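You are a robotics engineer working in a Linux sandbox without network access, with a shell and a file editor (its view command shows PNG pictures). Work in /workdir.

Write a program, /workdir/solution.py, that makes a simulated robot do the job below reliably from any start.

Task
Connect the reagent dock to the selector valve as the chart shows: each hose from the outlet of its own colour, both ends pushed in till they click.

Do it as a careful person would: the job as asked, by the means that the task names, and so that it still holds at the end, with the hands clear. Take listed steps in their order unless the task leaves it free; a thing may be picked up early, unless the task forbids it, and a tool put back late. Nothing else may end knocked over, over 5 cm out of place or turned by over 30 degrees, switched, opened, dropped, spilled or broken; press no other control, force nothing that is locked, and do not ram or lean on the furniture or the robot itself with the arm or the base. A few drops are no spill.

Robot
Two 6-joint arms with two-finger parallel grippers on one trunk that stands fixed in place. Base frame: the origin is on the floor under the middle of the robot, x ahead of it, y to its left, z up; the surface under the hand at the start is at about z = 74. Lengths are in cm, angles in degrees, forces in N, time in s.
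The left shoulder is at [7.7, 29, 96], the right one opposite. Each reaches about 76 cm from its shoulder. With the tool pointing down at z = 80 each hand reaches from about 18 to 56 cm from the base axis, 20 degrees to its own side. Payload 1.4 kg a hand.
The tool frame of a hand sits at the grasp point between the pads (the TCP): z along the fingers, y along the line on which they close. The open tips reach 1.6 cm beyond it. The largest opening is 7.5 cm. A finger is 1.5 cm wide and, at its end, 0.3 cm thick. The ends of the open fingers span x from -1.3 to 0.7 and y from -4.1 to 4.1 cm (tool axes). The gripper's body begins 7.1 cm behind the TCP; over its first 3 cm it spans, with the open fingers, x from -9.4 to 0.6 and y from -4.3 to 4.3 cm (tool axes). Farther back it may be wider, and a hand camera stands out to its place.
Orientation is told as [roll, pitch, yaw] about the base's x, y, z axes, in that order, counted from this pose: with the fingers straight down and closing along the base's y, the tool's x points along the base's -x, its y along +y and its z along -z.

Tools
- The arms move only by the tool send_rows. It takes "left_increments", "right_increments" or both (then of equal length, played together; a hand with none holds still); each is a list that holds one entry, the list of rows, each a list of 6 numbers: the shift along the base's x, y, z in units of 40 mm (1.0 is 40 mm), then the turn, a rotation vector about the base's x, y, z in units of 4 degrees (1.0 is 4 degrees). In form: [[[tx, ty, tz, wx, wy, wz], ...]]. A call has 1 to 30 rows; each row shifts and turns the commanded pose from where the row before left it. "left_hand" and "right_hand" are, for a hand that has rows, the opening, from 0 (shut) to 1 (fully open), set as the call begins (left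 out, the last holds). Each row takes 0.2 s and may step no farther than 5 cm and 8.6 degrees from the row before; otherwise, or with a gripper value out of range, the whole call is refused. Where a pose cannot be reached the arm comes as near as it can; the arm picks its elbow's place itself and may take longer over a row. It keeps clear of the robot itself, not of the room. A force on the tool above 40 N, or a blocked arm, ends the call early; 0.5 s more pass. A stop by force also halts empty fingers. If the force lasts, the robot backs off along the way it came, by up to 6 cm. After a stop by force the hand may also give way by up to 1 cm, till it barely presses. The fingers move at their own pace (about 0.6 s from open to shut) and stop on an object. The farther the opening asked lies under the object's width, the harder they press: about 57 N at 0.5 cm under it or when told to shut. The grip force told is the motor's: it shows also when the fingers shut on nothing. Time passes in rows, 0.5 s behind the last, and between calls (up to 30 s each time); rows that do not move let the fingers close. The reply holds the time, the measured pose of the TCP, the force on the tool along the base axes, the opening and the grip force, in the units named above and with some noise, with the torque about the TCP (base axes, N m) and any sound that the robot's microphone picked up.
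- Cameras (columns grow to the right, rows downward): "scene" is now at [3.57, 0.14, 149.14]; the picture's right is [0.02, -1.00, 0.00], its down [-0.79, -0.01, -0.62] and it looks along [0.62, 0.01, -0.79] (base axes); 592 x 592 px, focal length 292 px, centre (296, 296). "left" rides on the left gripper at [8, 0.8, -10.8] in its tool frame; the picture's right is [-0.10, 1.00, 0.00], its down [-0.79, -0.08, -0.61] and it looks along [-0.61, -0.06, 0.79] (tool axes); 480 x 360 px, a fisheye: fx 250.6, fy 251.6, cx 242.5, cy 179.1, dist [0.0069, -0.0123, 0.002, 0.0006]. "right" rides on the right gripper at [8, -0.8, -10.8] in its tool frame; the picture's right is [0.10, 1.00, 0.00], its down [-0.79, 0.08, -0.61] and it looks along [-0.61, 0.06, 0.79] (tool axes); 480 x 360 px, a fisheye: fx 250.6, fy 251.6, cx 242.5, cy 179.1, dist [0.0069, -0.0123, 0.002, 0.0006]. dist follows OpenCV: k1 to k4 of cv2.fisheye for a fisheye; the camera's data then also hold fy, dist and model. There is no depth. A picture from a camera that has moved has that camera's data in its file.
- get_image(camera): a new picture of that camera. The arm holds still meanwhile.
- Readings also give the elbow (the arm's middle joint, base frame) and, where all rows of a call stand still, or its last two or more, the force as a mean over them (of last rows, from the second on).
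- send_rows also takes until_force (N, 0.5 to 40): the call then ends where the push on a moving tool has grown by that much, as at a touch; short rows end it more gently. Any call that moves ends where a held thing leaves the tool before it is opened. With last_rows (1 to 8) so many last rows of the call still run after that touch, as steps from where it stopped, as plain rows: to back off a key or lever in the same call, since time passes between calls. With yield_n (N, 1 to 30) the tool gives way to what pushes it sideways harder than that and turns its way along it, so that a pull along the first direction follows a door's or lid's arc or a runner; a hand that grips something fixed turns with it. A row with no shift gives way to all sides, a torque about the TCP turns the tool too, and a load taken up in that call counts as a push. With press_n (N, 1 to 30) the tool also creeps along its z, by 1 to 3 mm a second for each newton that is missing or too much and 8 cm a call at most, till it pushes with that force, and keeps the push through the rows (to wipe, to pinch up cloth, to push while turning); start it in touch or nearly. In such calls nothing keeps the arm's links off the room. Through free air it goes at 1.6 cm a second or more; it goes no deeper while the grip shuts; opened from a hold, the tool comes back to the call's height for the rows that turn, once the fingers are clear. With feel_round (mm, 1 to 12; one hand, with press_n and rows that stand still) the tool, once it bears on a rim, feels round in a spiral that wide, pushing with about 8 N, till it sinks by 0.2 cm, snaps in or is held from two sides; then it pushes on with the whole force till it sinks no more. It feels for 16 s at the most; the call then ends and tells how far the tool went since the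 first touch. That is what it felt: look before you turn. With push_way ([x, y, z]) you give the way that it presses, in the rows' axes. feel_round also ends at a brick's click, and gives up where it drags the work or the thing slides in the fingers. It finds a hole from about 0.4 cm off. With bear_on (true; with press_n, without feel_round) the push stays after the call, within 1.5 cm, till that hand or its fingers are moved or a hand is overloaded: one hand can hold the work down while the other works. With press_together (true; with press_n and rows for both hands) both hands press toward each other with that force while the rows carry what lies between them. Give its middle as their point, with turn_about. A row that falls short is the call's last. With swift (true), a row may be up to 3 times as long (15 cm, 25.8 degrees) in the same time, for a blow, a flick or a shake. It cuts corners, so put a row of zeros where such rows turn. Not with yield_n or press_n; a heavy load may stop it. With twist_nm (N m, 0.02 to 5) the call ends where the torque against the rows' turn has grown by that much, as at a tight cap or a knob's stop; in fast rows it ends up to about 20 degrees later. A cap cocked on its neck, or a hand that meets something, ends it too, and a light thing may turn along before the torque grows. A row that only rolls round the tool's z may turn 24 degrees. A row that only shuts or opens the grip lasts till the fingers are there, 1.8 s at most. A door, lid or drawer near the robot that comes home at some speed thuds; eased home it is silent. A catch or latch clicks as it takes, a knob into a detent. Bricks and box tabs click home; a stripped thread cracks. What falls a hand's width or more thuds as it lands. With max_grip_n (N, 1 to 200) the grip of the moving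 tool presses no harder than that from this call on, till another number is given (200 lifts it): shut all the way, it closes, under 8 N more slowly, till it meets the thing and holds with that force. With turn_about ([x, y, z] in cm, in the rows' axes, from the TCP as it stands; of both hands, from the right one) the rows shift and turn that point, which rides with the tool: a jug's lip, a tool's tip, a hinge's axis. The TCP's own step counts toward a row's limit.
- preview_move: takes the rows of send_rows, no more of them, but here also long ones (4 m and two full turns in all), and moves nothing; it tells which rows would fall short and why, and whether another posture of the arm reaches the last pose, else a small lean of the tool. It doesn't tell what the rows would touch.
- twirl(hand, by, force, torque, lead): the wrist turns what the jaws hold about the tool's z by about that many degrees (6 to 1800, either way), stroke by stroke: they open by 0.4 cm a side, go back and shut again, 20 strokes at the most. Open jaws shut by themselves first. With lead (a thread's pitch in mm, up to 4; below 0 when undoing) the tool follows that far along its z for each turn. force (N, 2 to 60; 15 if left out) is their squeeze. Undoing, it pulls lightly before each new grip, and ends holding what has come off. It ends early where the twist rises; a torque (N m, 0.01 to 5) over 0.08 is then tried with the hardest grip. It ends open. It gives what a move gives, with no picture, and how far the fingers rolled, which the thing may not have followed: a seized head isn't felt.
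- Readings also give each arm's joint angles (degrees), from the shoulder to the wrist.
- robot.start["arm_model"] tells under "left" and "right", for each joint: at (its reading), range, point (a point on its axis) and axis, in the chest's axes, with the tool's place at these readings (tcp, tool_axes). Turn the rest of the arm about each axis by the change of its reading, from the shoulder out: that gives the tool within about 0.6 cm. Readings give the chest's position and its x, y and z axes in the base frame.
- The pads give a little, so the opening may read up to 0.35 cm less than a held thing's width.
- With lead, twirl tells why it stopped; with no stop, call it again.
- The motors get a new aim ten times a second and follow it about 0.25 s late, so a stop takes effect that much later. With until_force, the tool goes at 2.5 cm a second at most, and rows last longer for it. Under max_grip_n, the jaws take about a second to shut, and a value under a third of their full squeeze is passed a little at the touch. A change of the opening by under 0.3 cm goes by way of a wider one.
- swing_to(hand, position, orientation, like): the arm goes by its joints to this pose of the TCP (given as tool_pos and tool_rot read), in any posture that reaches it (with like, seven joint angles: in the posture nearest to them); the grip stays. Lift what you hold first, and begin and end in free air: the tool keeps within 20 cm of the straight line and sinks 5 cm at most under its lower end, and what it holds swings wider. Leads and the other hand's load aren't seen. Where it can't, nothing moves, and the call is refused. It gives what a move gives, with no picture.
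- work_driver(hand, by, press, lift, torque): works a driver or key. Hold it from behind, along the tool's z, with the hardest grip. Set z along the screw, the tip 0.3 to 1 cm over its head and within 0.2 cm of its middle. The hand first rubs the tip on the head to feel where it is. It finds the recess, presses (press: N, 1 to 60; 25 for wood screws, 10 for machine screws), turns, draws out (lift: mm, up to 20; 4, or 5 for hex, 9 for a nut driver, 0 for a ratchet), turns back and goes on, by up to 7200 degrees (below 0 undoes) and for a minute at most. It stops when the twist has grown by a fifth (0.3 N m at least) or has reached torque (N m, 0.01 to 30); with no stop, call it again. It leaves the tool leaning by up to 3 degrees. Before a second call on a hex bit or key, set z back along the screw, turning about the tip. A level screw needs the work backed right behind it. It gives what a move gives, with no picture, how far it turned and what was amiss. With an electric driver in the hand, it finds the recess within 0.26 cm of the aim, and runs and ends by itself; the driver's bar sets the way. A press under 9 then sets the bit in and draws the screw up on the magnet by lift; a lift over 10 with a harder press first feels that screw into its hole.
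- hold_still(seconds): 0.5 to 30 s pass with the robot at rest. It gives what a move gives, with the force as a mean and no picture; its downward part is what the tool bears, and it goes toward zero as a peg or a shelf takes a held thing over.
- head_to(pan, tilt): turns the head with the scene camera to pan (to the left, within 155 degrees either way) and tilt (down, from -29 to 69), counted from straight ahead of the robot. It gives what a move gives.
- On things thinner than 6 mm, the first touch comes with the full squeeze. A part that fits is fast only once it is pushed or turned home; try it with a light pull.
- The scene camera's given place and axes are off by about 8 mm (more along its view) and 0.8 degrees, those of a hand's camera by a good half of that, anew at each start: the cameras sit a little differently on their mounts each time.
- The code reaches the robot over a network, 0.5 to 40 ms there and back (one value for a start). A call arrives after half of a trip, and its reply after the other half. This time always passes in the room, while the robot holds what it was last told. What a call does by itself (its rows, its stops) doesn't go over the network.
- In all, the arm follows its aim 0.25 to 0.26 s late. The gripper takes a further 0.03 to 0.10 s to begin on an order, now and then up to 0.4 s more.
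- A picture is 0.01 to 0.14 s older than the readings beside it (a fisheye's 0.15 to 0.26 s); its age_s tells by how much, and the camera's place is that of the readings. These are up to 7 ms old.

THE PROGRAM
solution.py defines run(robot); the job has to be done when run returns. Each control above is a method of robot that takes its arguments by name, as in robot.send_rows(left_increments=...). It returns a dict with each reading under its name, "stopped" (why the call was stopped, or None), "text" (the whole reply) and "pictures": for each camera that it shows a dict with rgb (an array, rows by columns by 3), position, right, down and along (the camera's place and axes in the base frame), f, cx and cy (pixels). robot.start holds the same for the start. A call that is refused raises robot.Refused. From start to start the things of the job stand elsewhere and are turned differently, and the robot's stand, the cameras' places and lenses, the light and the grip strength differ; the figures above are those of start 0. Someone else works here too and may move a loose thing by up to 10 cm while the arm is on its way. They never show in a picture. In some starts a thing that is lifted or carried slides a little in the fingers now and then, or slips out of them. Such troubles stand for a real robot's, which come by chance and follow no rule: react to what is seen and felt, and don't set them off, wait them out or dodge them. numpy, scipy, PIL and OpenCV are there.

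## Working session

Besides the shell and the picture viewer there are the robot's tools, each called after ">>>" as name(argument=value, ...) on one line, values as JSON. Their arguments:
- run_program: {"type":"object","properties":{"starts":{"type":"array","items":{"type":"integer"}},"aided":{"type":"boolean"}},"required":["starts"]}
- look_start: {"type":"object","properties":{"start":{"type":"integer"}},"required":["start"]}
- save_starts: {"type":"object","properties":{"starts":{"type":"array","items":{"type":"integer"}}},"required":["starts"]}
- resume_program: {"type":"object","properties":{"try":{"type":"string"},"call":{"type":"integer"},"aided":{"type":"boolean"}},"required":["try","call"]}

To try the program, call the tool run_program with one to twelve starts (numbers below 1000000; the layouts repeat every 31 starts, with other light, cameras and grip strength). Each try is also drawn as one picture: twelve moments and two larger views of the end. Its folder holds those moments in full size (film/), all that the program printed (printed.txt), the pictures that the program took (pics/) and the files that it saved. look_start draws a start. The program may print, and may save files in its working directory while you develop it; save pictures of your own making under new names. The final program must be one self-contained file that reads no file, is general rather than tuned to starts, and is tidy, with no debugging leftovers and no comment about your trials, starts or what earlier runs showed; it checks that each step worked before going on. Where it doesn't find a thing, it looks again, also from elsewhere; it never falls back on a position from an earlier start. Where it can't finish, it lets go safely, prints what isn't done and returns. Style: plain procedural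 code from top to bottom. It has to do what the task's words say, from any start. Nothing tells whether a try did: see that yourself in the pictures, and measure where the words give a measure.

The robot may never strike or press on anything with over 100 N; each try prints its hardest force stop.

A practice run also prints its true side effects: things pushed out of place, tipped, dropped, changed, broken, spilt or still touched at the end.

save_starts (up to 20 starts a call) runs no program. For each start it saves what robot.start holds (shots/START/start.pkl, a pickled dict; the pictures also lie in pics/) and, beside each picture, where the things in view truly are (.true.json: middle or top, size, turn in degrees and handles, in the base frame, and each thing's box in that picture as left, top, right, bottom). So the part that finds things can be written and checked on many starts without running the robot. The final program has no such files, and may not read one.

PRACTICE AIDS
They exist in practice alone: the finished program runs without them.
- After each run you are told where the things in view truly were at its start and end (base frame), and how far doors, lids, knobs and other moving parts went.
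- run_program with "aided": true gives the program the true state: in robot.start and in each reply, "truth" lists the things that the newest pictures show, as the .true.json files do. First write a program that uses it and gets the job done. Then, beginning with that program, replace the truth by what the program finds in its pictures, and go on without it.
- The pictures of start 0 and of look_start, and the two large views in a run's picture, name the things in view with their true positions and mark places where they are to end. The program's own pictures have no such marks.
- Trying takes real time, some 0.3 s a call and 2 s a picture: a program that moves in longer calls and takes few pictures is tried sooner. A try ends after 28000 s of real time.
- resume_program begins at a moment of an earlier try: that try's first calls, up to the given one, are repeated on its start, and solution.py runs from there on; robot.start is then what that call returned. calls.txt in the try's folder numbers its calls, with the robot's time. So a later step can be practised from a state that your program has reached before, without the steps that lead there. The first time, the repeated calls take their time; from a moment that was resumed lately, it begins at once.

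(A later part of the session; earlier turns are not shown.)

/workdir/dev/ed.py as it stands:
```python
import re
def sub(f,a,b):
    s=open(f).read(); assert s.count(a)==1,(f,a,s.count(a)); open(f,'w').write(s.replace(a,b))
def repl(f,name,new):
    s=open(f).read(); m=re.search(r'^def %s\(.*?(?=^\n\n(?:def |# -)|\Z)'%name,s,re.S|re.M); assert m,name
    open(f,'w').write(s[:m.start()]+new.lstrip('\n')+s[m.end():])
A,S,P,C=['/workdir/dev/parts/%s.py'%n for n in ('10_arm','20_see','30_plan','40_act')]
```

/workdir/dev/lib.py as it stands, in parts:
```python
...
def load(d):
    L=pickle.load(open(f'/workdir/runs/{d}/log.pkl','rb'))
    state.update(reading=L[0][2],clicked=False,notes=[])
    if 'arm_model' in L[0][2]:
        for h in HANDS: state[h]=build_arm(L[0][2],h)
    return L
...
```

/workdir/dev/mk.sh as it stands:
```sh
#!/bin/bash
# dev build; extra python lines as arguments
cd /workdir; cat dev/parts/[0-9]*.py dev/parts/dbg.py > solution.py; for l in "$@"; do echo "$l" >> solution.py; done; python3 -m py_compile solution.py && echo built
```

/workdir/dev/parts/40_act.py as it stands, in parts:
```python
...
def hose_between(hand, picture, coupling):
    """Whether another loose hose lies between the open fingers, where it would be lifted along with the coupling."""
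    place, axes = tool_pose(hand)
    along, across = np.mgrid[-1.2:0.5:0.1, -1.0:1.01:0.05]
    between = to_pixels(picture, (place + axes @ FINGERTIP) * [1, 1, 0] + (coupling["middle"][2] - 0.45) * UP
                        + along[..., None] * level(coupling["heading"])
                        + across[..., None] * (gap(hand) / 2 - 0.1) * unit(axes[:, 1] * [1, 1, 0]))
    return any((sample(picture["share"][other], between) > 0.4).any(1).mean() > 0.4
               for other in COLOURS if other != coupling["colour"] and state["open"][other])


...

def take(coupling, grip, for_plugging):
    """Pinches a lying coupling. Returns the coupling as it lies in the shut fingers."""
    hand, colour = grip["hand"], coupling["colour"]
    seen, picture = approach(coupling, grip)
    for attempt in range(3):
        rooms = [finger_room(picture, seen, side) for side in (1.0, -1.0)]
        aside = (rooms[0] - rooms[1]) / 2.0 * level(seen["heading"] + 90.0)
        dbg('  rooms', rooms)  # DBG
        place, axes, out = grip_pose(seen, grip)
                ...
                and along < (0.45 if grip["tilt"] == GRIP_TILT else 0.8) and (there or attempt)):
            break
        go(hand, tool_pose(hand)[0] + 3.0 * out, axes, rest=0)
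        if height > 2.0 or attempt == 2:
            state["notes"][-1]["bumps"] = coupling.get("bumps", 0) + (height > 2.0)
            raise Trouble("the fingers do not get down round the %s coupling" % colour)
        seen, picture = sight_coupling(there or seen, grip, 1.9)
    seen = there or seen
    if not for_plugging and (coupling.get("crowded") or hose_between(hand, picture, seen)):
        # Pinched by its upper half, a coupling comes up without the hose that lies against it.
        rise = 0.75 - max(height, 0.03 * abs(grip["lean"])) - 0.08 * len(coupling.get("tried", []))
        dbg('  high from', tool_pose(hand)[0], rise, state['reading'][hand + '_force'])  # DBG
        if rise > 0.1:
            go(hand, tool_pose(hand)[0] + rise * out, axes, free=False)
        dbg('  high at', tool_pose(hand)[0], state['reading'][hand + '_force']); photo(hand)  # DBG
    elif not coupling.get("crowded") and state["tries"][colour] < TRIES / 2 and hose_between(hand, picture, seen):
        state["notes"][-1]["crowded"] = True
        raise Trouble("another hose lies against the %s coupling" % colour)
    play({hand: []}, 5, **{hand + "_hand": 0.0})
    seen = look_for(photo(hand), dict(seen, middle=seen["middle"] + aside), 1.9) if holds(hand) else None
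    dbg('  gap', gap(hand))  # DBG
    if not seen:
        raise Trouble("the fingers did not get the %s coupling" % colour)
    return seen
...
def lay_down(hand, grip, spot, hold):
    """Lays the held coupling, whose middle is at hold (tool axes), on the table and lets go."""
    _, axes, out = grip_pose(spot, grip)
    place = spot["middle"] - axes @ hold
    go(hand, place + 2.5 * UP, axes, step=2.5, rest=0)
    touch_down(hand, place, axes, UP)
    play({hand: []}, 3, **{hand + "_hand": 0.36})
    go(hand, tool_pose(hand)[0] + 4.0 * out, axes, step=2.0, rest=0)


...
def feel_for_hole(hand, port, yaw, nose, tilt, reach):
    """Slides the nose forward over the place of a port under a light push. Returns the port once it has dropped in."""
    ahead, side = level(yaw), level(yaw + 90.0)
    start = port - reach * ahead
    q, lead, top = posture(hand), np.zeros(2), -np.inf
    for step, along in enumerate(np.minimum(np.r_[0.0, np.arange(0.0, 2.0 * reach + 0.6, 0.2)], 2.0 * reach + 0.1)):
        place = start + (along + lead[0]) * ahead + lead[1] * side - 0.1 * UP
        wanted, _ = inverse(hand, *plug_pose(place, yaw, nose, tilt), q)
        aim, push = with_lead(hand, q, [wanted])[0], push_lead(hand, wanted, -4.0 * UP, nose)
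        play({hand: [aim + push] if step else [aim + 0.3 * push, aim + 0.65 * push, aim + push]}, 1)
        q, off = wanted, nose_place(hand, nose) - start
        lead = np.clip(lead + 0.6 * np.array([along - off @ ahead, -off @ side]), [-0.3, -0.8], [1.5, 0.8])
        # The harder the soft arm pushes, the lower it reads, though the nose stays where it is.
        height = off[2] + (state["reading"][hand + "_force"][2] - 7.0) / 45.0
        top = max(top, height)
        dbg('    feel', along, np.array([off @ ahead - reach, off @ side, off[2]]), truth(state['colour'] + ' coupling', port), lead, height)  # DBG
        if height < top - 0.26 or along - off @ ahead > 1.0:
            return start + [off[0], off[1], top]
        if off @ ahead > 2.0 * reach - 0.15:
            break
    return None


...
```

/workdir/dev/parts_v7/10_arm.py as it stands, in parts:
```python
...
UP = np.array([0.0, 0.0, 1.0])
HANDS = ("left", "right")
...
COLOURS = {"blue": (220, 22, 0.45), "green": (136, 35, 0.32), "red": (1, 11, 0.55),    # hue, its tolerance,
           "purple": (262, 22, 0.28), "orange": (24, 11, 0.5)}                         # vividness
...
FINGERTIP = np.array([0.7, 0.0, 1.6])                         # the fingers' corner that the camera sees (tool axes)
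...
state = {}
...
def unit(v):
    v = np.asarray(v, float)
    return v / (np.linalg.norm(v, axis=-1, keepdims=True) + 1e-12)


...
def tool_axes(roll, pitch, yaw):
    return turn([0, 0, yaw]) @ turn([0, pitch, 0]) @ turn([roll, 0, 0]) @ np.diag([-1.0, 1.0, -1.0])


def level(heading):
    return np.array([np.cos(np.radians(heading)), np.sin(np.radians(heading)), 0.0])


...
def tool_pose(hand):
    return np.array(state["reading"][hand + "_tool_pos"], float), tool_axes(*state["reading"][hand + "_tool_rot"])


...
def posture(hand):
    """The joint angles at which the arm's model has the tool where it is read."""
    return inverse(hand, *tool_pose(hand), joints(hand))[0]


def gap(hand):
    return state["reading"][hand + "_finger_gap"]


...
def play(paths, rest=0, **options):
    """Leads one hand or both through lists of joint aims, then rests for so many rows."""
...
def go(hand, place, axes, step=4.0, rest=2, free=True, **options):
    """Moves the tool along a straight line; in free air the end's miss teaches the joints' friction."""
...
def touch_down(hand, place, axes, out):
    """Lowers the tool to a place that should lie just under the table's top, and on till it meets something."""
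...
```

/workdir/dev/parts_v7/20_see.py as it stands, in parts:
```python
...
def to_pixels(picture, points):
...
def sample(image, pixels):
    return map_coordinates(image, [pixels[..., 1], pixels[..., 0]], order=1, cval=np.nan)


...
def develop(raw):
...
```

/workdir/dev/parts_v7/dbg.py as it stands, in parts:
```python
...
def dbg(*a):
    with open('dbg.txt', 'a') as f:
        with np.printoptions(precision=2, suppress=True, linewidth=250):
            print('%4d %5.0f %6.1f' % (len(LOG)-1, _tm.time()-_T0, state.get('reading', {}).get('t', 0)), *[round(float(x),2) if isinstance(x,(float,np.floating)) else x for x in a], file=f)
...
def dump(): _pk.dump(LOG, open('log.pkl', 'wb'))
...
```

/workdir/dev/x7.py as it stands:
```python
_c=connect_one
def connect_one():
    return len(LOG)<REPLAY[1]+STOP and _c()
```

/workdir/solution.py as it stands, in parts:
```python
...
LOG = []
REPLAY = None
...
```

View /workdir/v/a.png

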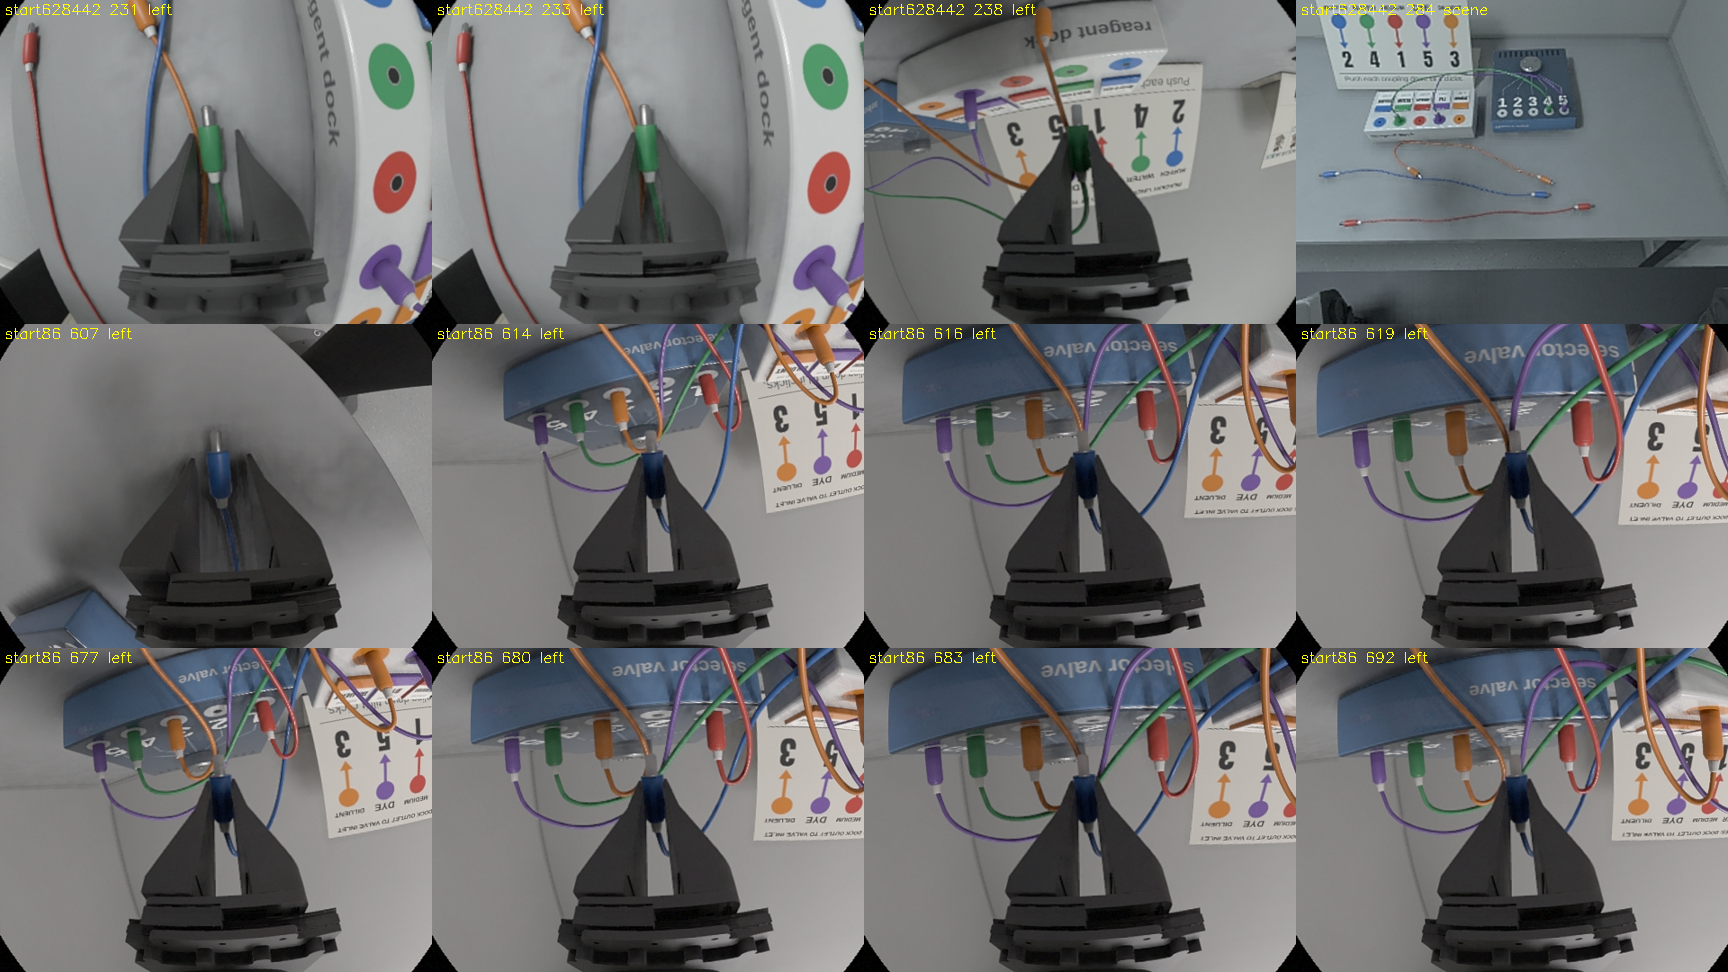

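```bash
cd /workdir && awk '$1>=683 && $1<=690' runs/055_start86/dbg.txt | cut -c1-170; cat > dev/t41.py <<'E'
import sys,re,glob,pickle,numpy as np,cv2,importlib.util
from multiprocessing import Pool
src=''.join(open(f).read() for f in sorted(glob.glob('/workdir/dev/parts/[12]*.py')))
src='\n'.join(l for l in src.split('\n') if not l.rstrip().endswith('# DBG'))
exec(src)
num=lambda s:[float(x) for x in re.findall(r'-?\d+\.?\d*(?:e-?\d+)?',s)]
def one(d):
    try: L=pickle.load(open(d+'/log.pkl','rb')); lines=open(d+'/dbg.txt').read().split('\n')
    except Exception: return []
    shift={h:np.zeros(3) for h in HANDS}; out=[]; cur=None; look=None
    for l in lines:
        if not l.strip() or not l.split()[0].isdigit(): continue
        i=int(l.split()[0]); rest=l[18:].strip()
        if rest.startswith('camera shift'): shift[rest.split()[2]]=np.array(num(rest)[:3])
        elif rest.startswith('STEP'): colour=rest.split()[1]; cur=None; isplug=' plug ' in rest
        elif rest.startswith('look (array'): look=num(rest)[:4]
        elif rest.startswith('off') and isplug and look:
            n,k,r=L[i]
            if n!='get_image': continue
            h=k['camera']; rr=L[i-1][2]
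            pic=dict(r['pictures'][h]); axes=tool_axes(*rr[h+'_tool_rot'])
            pic['position']=np.array(pic['position'])+axes@shift[h]
            cur=dict(run=d.split('/')[-1],i=i,colour=colour,hand=h,pic=pic,place=np.array(rr[h+'_tool_pos']),axes=axes,gap=rr[h+'_finger_gap'],middle=np.array(look[:3]),heading=look[3],shift=shift[h])
            out.append(cur)
        elif rest.startswith('gap') and cur and L[i][0]=='get_image': cur['shut']=L[i][2]['pictures'][cur['hand']]['rgb']
        elif rest.startswith('wide') and cur and 'wide' not in cur and L[i][0]=='get_image':
            cur['wide']=L[i][2]['pictures'][cur['hand']]['rgb']; cur['j']=i
    res=[]
    for c in out:
        if 'wide' not in c: continue
        p=develop(c['pic']); w=develop(dict(c['pic'],rgb=c['wide']))
        tip=to_pixels(p,c['place']+c['axes']@FINGERTIP); u,v=tip.round().astype(int)
        along,across=np.mgrid[-3.0:2.55:0.1,-2.0:2.01:0.05]
        px=to_pixels(p,(c['place']+c['axes']@FINGERTIP)*[1,1,0]+(c['middle'][2]-0.45)*UP+along[...,None]*level(c['heading'])+across[...,None]*unit(c['axes'][:,1]*[1,1,0]))
        c['top']={o:np.nan_to_num(sample(p['share'][o],px)).astype(np.float16) for o in COLOURS}
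        c['carried']=max((float((cv2.erode((w['share'][o]>0.3).astype(np.uint8),np.ones((3,4)))[v-45:v-5,u-22:u+23]).any(1).mean()),o) for o in COLOURS if o!=c['colour'])
        crop=lambda im:im[max(v-90,0):v+90,u-70:u+70].copy()
        c['a'],c['b']=crop(c['pic']['rgb']),crop(c['wide']); c['c']=crop(c['shut']) if 'shut' in c else None
        for k in ('pic','wide','shut'): c.pop(k,0)
        res.append(c)
    return res
if __name__=='__main__':
    ds=[d for r in ('044','045','046','047','048','049','051','052','055') for d in sorted(glob.glob('/workdir/runs/%s_*'%r))]
    with Pool(3) as P: R=sum(P.map(one,ds,1),[])
    pickle.dump(R,open('/workdir/dev/pinch.pkl','wb')); print(len(ds),len(R), np.histogram([c['carried'][0] for c in R],10,(0,1))[0])
E
nproc; time python3 dev/t41.py
```

```text
 683  1859  870.1   near None [0, 0] nose [56.87  4.7  82.56] true ([56.4, 5.0, 84.9], -173.0, 4)
 687  1871  875.4     feel 0.0 [-3.08  0.38 -3.1 ] ([53.9, 6.5, 80.0], -173.0, 9) [ 1.1  -0.23] -3.18
 689  1882  878.4     push [52.37  7.3  73.44] [-9.4, 3.9, 20.4] ([52.3, 7.5, 76.4], -172.0, 10) ['stops so far: 1, the hardest at 40 N']
 690  1885  879.4     ease [52.71  7.15 73.94] [-1.0, 0.1, 1.2] ([52.5, 7.5, 76.5], -172.0, 9)
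 690  1885  879.4     no click, depth 3.39
2
75 745 [418 106  79  28  36  29  22  11   8   8]
real	1m46.187s
user	3m19.517s
sys	0m5.736s
```

```bash
cd /workdir && cat > dev/t42.py <<'E'
import pickle,numpy as np,cv2,sys
R=pickle.load(open('/workdir/dev/pinch.pkl','rb'))
along,across=np.mgrid[-3.0:2.55:0.1,-2.0:2.01:0.05]
def score(c,a0,a1,extra,thr):
    rows=(along[:,0]>a0-.01)&(along[:,0]<a1-.01); cols=np.abs(across[0])<c['gap']/2+extra
    return max((float((t[rows][:,cols]>thr).any(1).mean()),o) for o,t in c['top'].items() if o!=c['colour'])
if __name__=='__main__':
    for c in R: c['old']=score(c,-1.2,0.5,-0.1,0.4); c['new']=score(c,-1.2,1.0,0.15,0.25)
    S=sorted([c for c in R if c['new'][0]>0.3],key=lambda c:-c['new'][0])
    print(len(S),sum(c['old'][0]>0.4 for c in R))
    a=int(sys.argv[1]); ims=[]
    for k,c in enumerate(S[a:a+36]):
        im=np.hstack([cv2.resize(c[x],(140,180)) for x in 'ab'])[...,::-1]
        im=(255*(im/255.)**.65).astype(np.uint8).copy()
        cv2.putText(im,'%d %s %.2f %.2f %s'%(a+k,c['run'][:3]+c['run'][9:],c['old'][0],c['new'][0],c['new'][1]),(2,174),0,.45,(0,255,255),1); ims.append(im)
    while len(ims)%6: ims.append(0*ims[0])
    cv2.imwrite('/workdir/v/a.png',np.vstack([np.hstack(ims[i:i+6]) for i in range(0,len(ims),6)]))
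E
python3 dev/t42.py 0
```

```text
45 12
```

View /workdir/v/a.png

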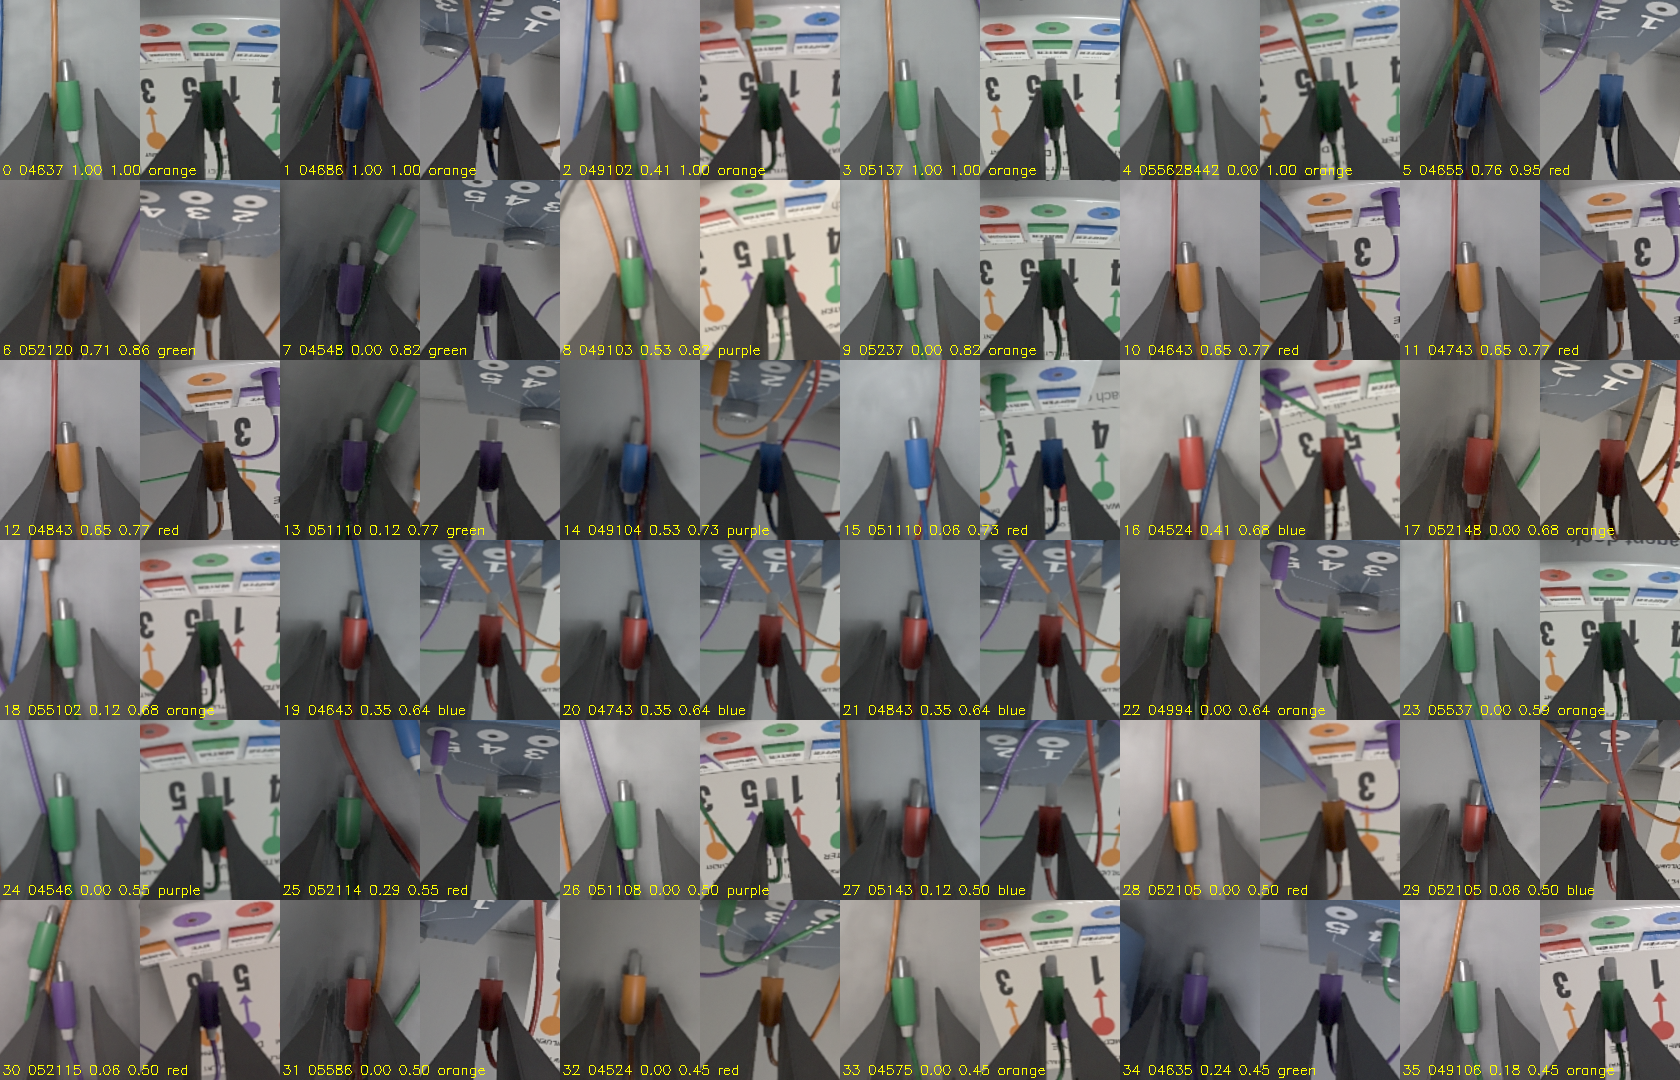

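```bash
cd /workdir && python3 - <<'E'
exec(open('/workdir/dev/ed.py').read())
sub(C,'np.mgrid[-1.2:0.5:0.1, -1.0:1.01:0.05]','np.mgrid[-1.2:0.95:0.1, -1.0:1.01:0.05]')
sub(C,'(gap(hand) / 2 - 0.1) * unit(axes[:, 1] * [1, 1, 0]))','(gap(hand) / 2 + 0.15) * unit(axes[:, 1] * [1, 1, 0]))')
sub(C,'between) > 0.4).any(1).mean() > 0.4','between) > 0.25).any(1).mean() > 0.6')
s=open(C).read()
a=s.index('    if not for_plugging and'); b=s.index('    elif not coupling.get("crowded")')
s=s[:a]+'''    if not for_plugging and (coupling.get("crowded") or hose_between(hand, picture, seen)):
        raise_fingers(hand, 0.75 - max(height, 0.03 * abs(grip["lean"])) - 0.08 * len(coupling.get("tried", [])), out)
'''+s[b:]
s=s.replace('''def take(coupling, grip, for_plugging):''','''def raise_fingers(hand, rise, out):
    """Pinched by its upper half, a coupling comes up without the hose that lies against it."""
    place, axes = tool_pose(hand)
    dbg('  high from', place, rise, state['reading'][hand + '_force'])  # DBG
    if rise > 0.1:
        # So short a way is met better from above than straight from a push.
        go(hand, place + (rise + 0.9) * out, axes, free=False)
        go(hand, place + rise * out, axes, step=0.5, free=False)
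    dbg('  high at', tool_pose(hand)[0] - place, state['reading'][hand + '_force'])  # DBG


def take(coupling, grip, for_plugging):''')
open(C,'w').write(s)
sub(C,'''    touch_down(hand, place, axes, UP)
    play({hand: []}, 3, **{hand + "_hand": 0.36})
''','''    touch_down(hand, place, axes, UP)
    play({hand: [posture(hand)]}, 1)
    play({hand: []}, 3, **{hand + "_hand": 0.36})
''')
sub(C,'''        top = max(top, height)
''','''        top = max(top, height)
        if off[2] < -2.8 or along - off @ ahead > 2.0:
            # The nose has been pulled off the device, as by a hose that it caught.
            break
''')
E
grep -n -A22 "^def feel_for_hole" dev/parts/40_act.py | tail -14
python3 - <<'E'
# how far the nose lagged and sank, where a felt hole was followed by a click
import re,glob,numpy as np
Z=[]
for f in glob.glob('/workdir/runs/05[125]_*/dbg.txt')+glob.glob('/workdir/runs/04[69]_*/dbg.txt'):
    last=None
    for l in open(f):
        r=l[18:].strip()
        if r.startswith('feel'):
            v=[float(x) for x in re.findall(r'-?\d+\.?\d*',r)[:4]]
            if v[0]==0: first=v[1]
            last=(v[0]-v[1],v[3])
        elif r.startswith('plugged') and last: Z.append(last)
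Z=np.array(Z); print(len(Z),'lag+reach',np.sort(Z[:,0])[-8:],'z',np.sort(Z[:,1])[:8])
E
grep -E "STEP|TROUBLE" runs/055_start165/dbg.txt | cut -c1-90 | sed -n 2,6p; grep -E "STEP|TROUBLE" runs/055_start43/dbg.txt | cut -c1-90 | grep -B1 -A3 "against the orange"
```

```text
335-        play({hand: [aim + push] if step else [aim + 0.3 * push, aim + 0.65 * push, aim + push]}, 1)
336-        q, off = wanted, nose_place(hand, nose) - start
337-        lead = np.clip(lead + 0.6 * np.array([along - off @ ahead, -off @ side]), [-0.3, -0.8], [1.5, 0.8])
338-        # The harder the soft arm pushes, the lower it reads, though the nose stays where it is.
339-        height = off[2] + (state["reading"][hand + "_force"][2] - 7.0) / 45.0
340-        top = max(top, height)
341-        if off[2] < -2.8 or along - off @ ahead > 2.0:
342-            # The nose has been pulled off the device, as by a hose that it caught.
343-            break
344-        dbg('    feel', along, np.array([off @ ahead - reach, off @ side, off[2]]), truth(state['colour'] + ' coupling', port), lead, height)  # DBG
345-        if height < top - 0.26 or along - off @ ahead > 1.0:
346-            return start + [off[0], off[1], top]
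347-        if off @ ahead > 2.0 * reach - 0.15:
348-            break
599 lag+reach [1.25 1.27 1.27 1.28 1.28 1.29 1.46 1.76] z [-1.   -0.91 -0.91 -0.9  -0.9  -0.89 -0.86 -0.85]
  35   114   47.6 STEP green valve [ 44.4 -22.   74.7] -85.48 {'hand': 'right', 'tilt': 27
  76   238  103.6 STEP green dock [44.15 31.25 74.7 ] 89.28 {'hand': 'left', 'tilt': 27.0,
  88   259  120.7 TROUBLE another hose lies against the green coupling
  93   272  128.5 STEP green dock [44.15 31.25 74.7 ] 88.01 {'hand': 'left', 'tilt': 0.0, 
 107   299  147.3 TROUBLE the fingers did not get the green coupling
 241   605  327.6 STEP orange dock [40.5 28.5 74.7] 79.81 {'hand': 'left', 'tilt': 27.0, '
 254   628  345.8 TROUBLE another hose lies against the orange coupling
 259   640  354.0 STEP orange dock [40.5 28.5 74.7] 80.31 {'hand': 'left', 'tilt': 0.0, 'f
 273   665  372.5 TROUBLE the fingers did not get the orange coupling
 278   675  381.3 STEP orange dock [40.5 28.5 74.7] 82.03 {'hand': 'left', 'tilt': 0.0, 'f
```

```bash
cd /workdir && python3 - <<'E'
exec(open('/workdir/dev/ed.py').read())
sub(C,'if off[2] < -2.8 or along - off @ ahead > 2.0:','if off[2] < -2.0:')
E
cat > dev/mkr.sh <<'E'
#!/bin/bash
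cd /workdir; dev/mk.sh "REPLAY=('runs/$1',$2)" "STOP=$3" "$(cat dev/x7.py)"
sed -i 's/^    play({hand: \[posture(hand)\]}, 1)$/    if len(LOG) > REPLAY[1]: play({hand: [posture(hand)]}, 1)/' solution.py; grep -c "len(LOG) > REPLAY" solution.py
E
chmod +x dev/mkr.sh; dev/mkr.sh 055_start165 93 30
```

```text
built
1
```

>>> resume_program(try="055_start165", call=93, aided=true)

```text
start 165: the program ran to its end; ended at 185 s after 30 calls; force stops 0; side effects: none; picture: runs/056_start165/film.png
truly, at the start (base frame, cm): blue hose middle [38.5, 24.9, 74.4]; blue coupling middle [45.7, 50.7, 74.6], turned -13.0 degrees; blue coupling middle [35.5, -1.9, 74.6], turned -8.0 degrees; green hose middle [44.6, 5.5, 74.3]; green coupling middle [44.8, 32.7, 74.7], turned 1.0 degrees; green coupling middle [44.7, -21.8, 74.6], turned 0.0 degrees; red hose middle [30.0, 14.8, 74.3]; red coupling middle [28.6, 42.0, 74.7], turned 5.0 degrees; red coupling middle [31.9, -12.4, 74.6], turned 3.0 degrees; purple hose middle [48.1, 22.6, 74.3]; purple coupling middle [50.2, 49.8, 74.7], turned -3.0 degrees; purple coupling middle [46.5, -4.6, 74.6], turned -4.0 degrees; orange hose middle [41.5, 15.0, 74.3]; orange coupling middle [40.0, 41.6, 74.6], turned 21.0 degrees; orange coupling middle [38.9, -12.0, 74.6], turned -4.0 degrees; reagent dock middle [57.8, 30.1, 77.3], turned -88.0 degrees
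truly, at the end (base frame, cm): blue hose middle [38.5, 24.7, 74.4]; blue coupling middle [45.0, 51.0, 74.7], turned -12.0 degrees; blue coupling middle [35.6, -2.2, 74.6], turned -3.0 degrees; green hose middle [50.3, 11.3, 80.2]; green coupling middle [41.9, 31.8, 74.6], turned 166.0 degrees; green coupling middle [56.4, -4.4, 81.4], turned -156.0 degrees; red hose middle [30.0, 14.8, 74.3]; red coupling middle [28.6, 42.0, 74.7], turned 5.0 degrees; red coupling middle [31.9, -12.4, 74.6], turned 3.0 degrees; purple hose middle [45.5, 24.7, 74.4]; purple coupling middle [42.1, 51.8, 74.7], turned 12.0 degrees; purple coupling middle [46.6, -2.4, 74.6], turned -3.0 degrees; orange hose middle [41.5, 15.0, 74.3]; orange coupling middle [40.0, 41.6, 74.6], turned 21.0 degrees; orange coupling middle [38.9, -12.0, 74.6], turned -3.0 degrees
Trying again: another hose lies against the green coupling
Not done: the blue hose is not in the dock.
Not done: the blue hose is not in the valve.
Not done: the green hose is not in the dock.
Not done: the red hose is not in the dock.
Not done: the red hose is not in the valve.
Not done: the purple hose is not in the dock.
Not done: the purple hose is not in the valve.
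Not done: the orange hose is not in the dock.
Not done: the orange hose is not in the valve.
```

```bash
cd /workdir && awk '$1>=93' runs/056_start165/dbg.txt | grep -E "STEP|TROUBLE|high|off|gap|lifted|down" | cut -c1-130; dev/mkr.sh 055_start43 259 30
```

```text
  93   223  128.5 STEP green dock [44.15 31.25 74.7 ] 88.01 {'hand': 'left', 'tilt': 0.0, 'flip': False, 'lean': 0.0, 'cost': 0.0}
 100   254  161.2     down 1.7 -0.01 [-0.12  0.12  0.  ] [-2.0, 0.5, 2.3]
 101   256  162.4     down 0.7 0.28 [ 0.18 -0.03  0.  ] [-0.6, 1.8, 4.8]
 102   259  163.5     down 0.0 0.61 [0.18 0.06 0.  ] [1.0, 0.2, 7.1]
 104   265  164.4   off 0.45 0.09 0.14 True
 104   265  164.4   high from [44.   31.18 75.65] 0.22 [0.6, 0.6, 6.5]
 106   273  167.3   high at [0.01 0.04 0.21] [0.5, 0.2, 3.6]
 108   279  169.0   gap 1.19
 111   286  171.1   lifted 1.19 [0.27 0.1  1.55]
 113   292  173.5     down 1.7 0.01 [-0.07  0.12  0.  ] [-0.2, 0.8, 3.8]
 114   296  174.6     down 0.7 -0.05 [-0.1   0.12  0.  ] [0.7, 1.5, 3.8]
 115   299  175.8     down 0.0 -0.01 [-0.09  0.11  0.  ] [0.9, 1.6, 3.2]
 116   301  176.7     down -0.4 0.41 [ 0.54 -0.03  0.  ] [-7.0, 2.0, 3.1]
built
1
```

>>> resume_program(try="055_start43", call=259, aided=true)

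```text
start 43: the program ran to its end; ended at 419 s after 31 calls; force stops 0; side effects: none; picture: runs/057_start43/film.png
truly, at the start (base frame, cm): blue hose middle [30.3, -3.4, 74.3]; blue coupling middle [31.7, 23.9, 74.7], turned -2.0 degrees; blue coupling middle [29.4, -30.6, 74.6], turned -2.0 degrees; green hose middle [47.6, -1.6, 74.3]; green coupling middle [44.8, 25.4, 74.7], turned 8.0 degrees; green coupling middle [51.2, -28.5, 74.6], turned 5.0 degrees; red hose middle [35.6, 13.1, 74.3]; red coupling middle [40.4, 39.9, 74.7], turned -9.0 degrees; red coupling middle [31.3, -13.8, 74.6], turned -10.0 degrees; purple hose middle [47.4, -0.3, 74.3]; purple coupling middle [48.5, 27.0, 74.7], turned 0.0 degrees; purple coupling middle [46.8, -27.5, 74.6], turned 2.0 degrees; orange hose middle [36.5, 0.0, 74.3]; orange coupling middle [39.3, 27.1, 74.7], turned -5.0 degrees; orange coupling middle [34.1, -27.1, 74.6], turned -5.0 degrees; head block middle [35.0, 57.6, 74.7], turned -90.0 degrees
truly, at the end (base frame, cm): blue hose middle [30.3, -3.4, 74.3]; blue coupling middle [31.7, 23.9, 74.7], turned -2.0 degrees; blue coupling middle [29.4, -30.6, 74.6], turned -2.0 degrees; green hose middle [59.6, 6.4, 88.2]; green coupling middle [54.7, 24.7, 81.4], turned -158.0 degrees; green coupling middle [54.3, -13.6, 81.4], turned -158.0 degrees; red hose middle [35.6, 13.1, 74.3]; red coupling middle [40.4, 39.9, 74.6], turned -9.0 degrees; red coupling middle [31.3, -13.8, 74.6], turned -9.0 degrees; purple hose middle [53.8, -1.7, 84.2]; purple coupling middle [54.2, 14.3, 81.4], turned 158.0 degrees; purple coupling middle [54.3, -17.8, 81.4], turned 169.0 degrees; orange hose middle [36.8, 0.1, 74.3]; orange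 coupling middle [41.8, 26.8, 74.6], turned -18.0 degrees; orange coupling middle [34.1, -27.0, 74.6], turned -6.0 degrees; head block middle [35.0, 57.6, 74.7], turned -90.0 degrees
Trying again: the purple coupling sits badly in the fingers
Trying again: another hose lies against the orange coupling
Not done: the blue hose is not in the dock.
Not done: the blue hose is not in the valve.
Not done: the red hose is not in the dock.
Not done: the red hose is not in the valve.
Not done: the orange hose is not in the dock.
Not done: the orange hose is not in the valve.
```

```bash
cd /workdir && awk '$1>=259' runs/057_start43/dbg.txt | grep -E "STEP|TROUBLE|high|off|gap|lifted|down" | cut -c1-130
```

```text
 259   522  354.0 STEP orange dock [40.5 28.5 74.7] 80.31 {'hand': 'left', 'tilt': 0.0, 'flip': False, 'lean': 0.0, 'cost': 0.0} s
 268   552  395.6     down 0.7 -0.03 [-0.18  0.07  0.  ] [0.5, -0.9, 4.9]
 269   554  396.7     down 0.0 0.31 [-0.11  0.04  0.  ] [-3.8, 0.3, 6.9]
 271   559  397.6   off 0.17 0.07 0.18 True
 271   559  397.6   high from [39.66 27.03 75.7 ] 0.5 [-4.0, 1.1, 8.0]
 273   562  400.7   high at [-0.18  0.02  0.42] [0.7, -0.2, 3.5]
 275   566  402.4   gap 1.18
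 278   572  404.6   lifted 1.18 [-0.03  0.08  1.64]
 280   575  406.9     down 1.7 -0.05 [-0.23  0.03  0.  ] [-0.1, -0.8, 3.7]
 281   577  408.0     down 0.7 0.0 [-0.2   0.05  0.  ] [-5.9, 0.3, 3.8]
 282   580  409.1     down 0.0 0.02 [-0.14 -0.02  0.  ] [-0.1, 0.3, 3.6]
 283   582  410.1     down -0.4 0.37 [-0.07  0.03  0.  ] [0.6, -1.5, 8.2]
```

```bash
cd /workdir && python3 dev/final.py && python3 -m py_compile solution.py && cp solution.py dev/final_v2.py && sha1sum solution.py && diff dev/final_v1.py solution.py; grep -nE "dbg|DBG|truth|REPLAY|open\(" solution.py
```

```text
unused {'run'}
lines 1515 long []
69ec591224127d574977930e24e725ff8c1c197e  solution.py
963,966c963,966
< def give_way(hand, picture, coupling):
<     """Another hose that lies between the open fingers would be lifted along, so it is connected first."""
<     colour, (place, axes) = coupling["colour"], tool_pose(hand)
<     along, across = np.mgrid[-1.2:0.5:0.1, -1.0:1.01:0.05]
---
> def hose_between(hand, picture, coupling):
>     """Whether another loose hose lies between the open fingers, where it would be lifted along with the coupling."""
>     place, axes = tool_pose(hand)
>     along, across = np.mgrid[-1.2:0.95:0.1, -1.0:1.01:0.05]
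969,976c969,971
<                         + across[..., None] * (gap(hand) / 2 - 0.1) * unit(axes[:, 1] * [1, 1, 0]))
<     for other in COLOURS:
<         free_to_wait = len(state["open"][colour]) == 2 and (other, colour) not in state["crossings"]
<         if other != colour and state["open"][other] and free_to_wait:
<             if (sample(picture["share"][other], between) > 0.4).any(1).mean() > 0.4:
<                 state["crossings"].append((other, colour))
<                 state["notes"].pop()
<                 raise Trouble("the %s hose lies against the %s coupling" % (other, colour))
---
>                         + across[..., None] * (gap(hand) / 2 + 0.15) * unit(axes[:, 1] * [1, 1, 0]))
>     return any((sample(picture["share"][other], between) > 0.25).any(1).mean() > 0.6
>                for other in COLOURS if other != coupling["colour"] and state["open"][other])
1010c1005,1014
< def take(coupling, grip):
---
> def raise_fingers(hand, rise, out):
>     """Pinched by its upper half, a coupling comes up without the hose that lies against it."""
>     place, axes = tool_pose(hand)
>     if rise > 0.1:
>         # So short a way is met better from above than straight from a push.
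>         go(hand, place + (rise + 0.9) * out, axes, free=False)
>         go(hand, place + rise * out, axes, step=0.5, free=False)
> 
> 
> def take(coupling, grip, for_plugging):
1040c1044,1048
<     give_way(hand, picture, seen)
---
>     if not for_plugging and (coupling.get("crowded") or hose_between(hand, picture, seen)):
>         raise_fingers(hand, 0.75 - max(height, 0.03 * abs(grip["lean"])) - 0.08 * len(coupling.get("tried", [])), out)
>     elif not coupling.get("crowded") and state["tries"][colour] < TRIES / 2 and hose_between(hand, picture, seen):
>         state["notes"][-1]["crowded"] = True
>         raise Trouble("another hose lies against the %s coupling" % colour)
1074a1083
>     play({hand: [posture(hand)]}, 1)
1082c1091
<     seen = take_at_face(coupling, grip) if "tight" in grip else take(coupling, grip)
---
>     seen = take_at_face(coupling, grip) if "tight" in grip else take(coupling, grip, False)
1239a1249,1251
>         if off[2] < -2.0:
>             # The nose has been pulled off the device, as by a hose that it caught.
>             break
1316c1328
<     seen = take(coupling, grip)
---
>     seen = take(coupling, grip, True)
1435c1447,1448
<     options = [(grip["cost"] + 2.0 * len(coupling.get("tried", [])), plug, grip, name)] if grip else []
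---
>     doubt = 2.0 * len(coupling.get("tried", [])) + 10.0 * coupling.get("crowded", False)
>     options = [(grip["cost"] + doubt, plug, grip, name)] if grip else []
```

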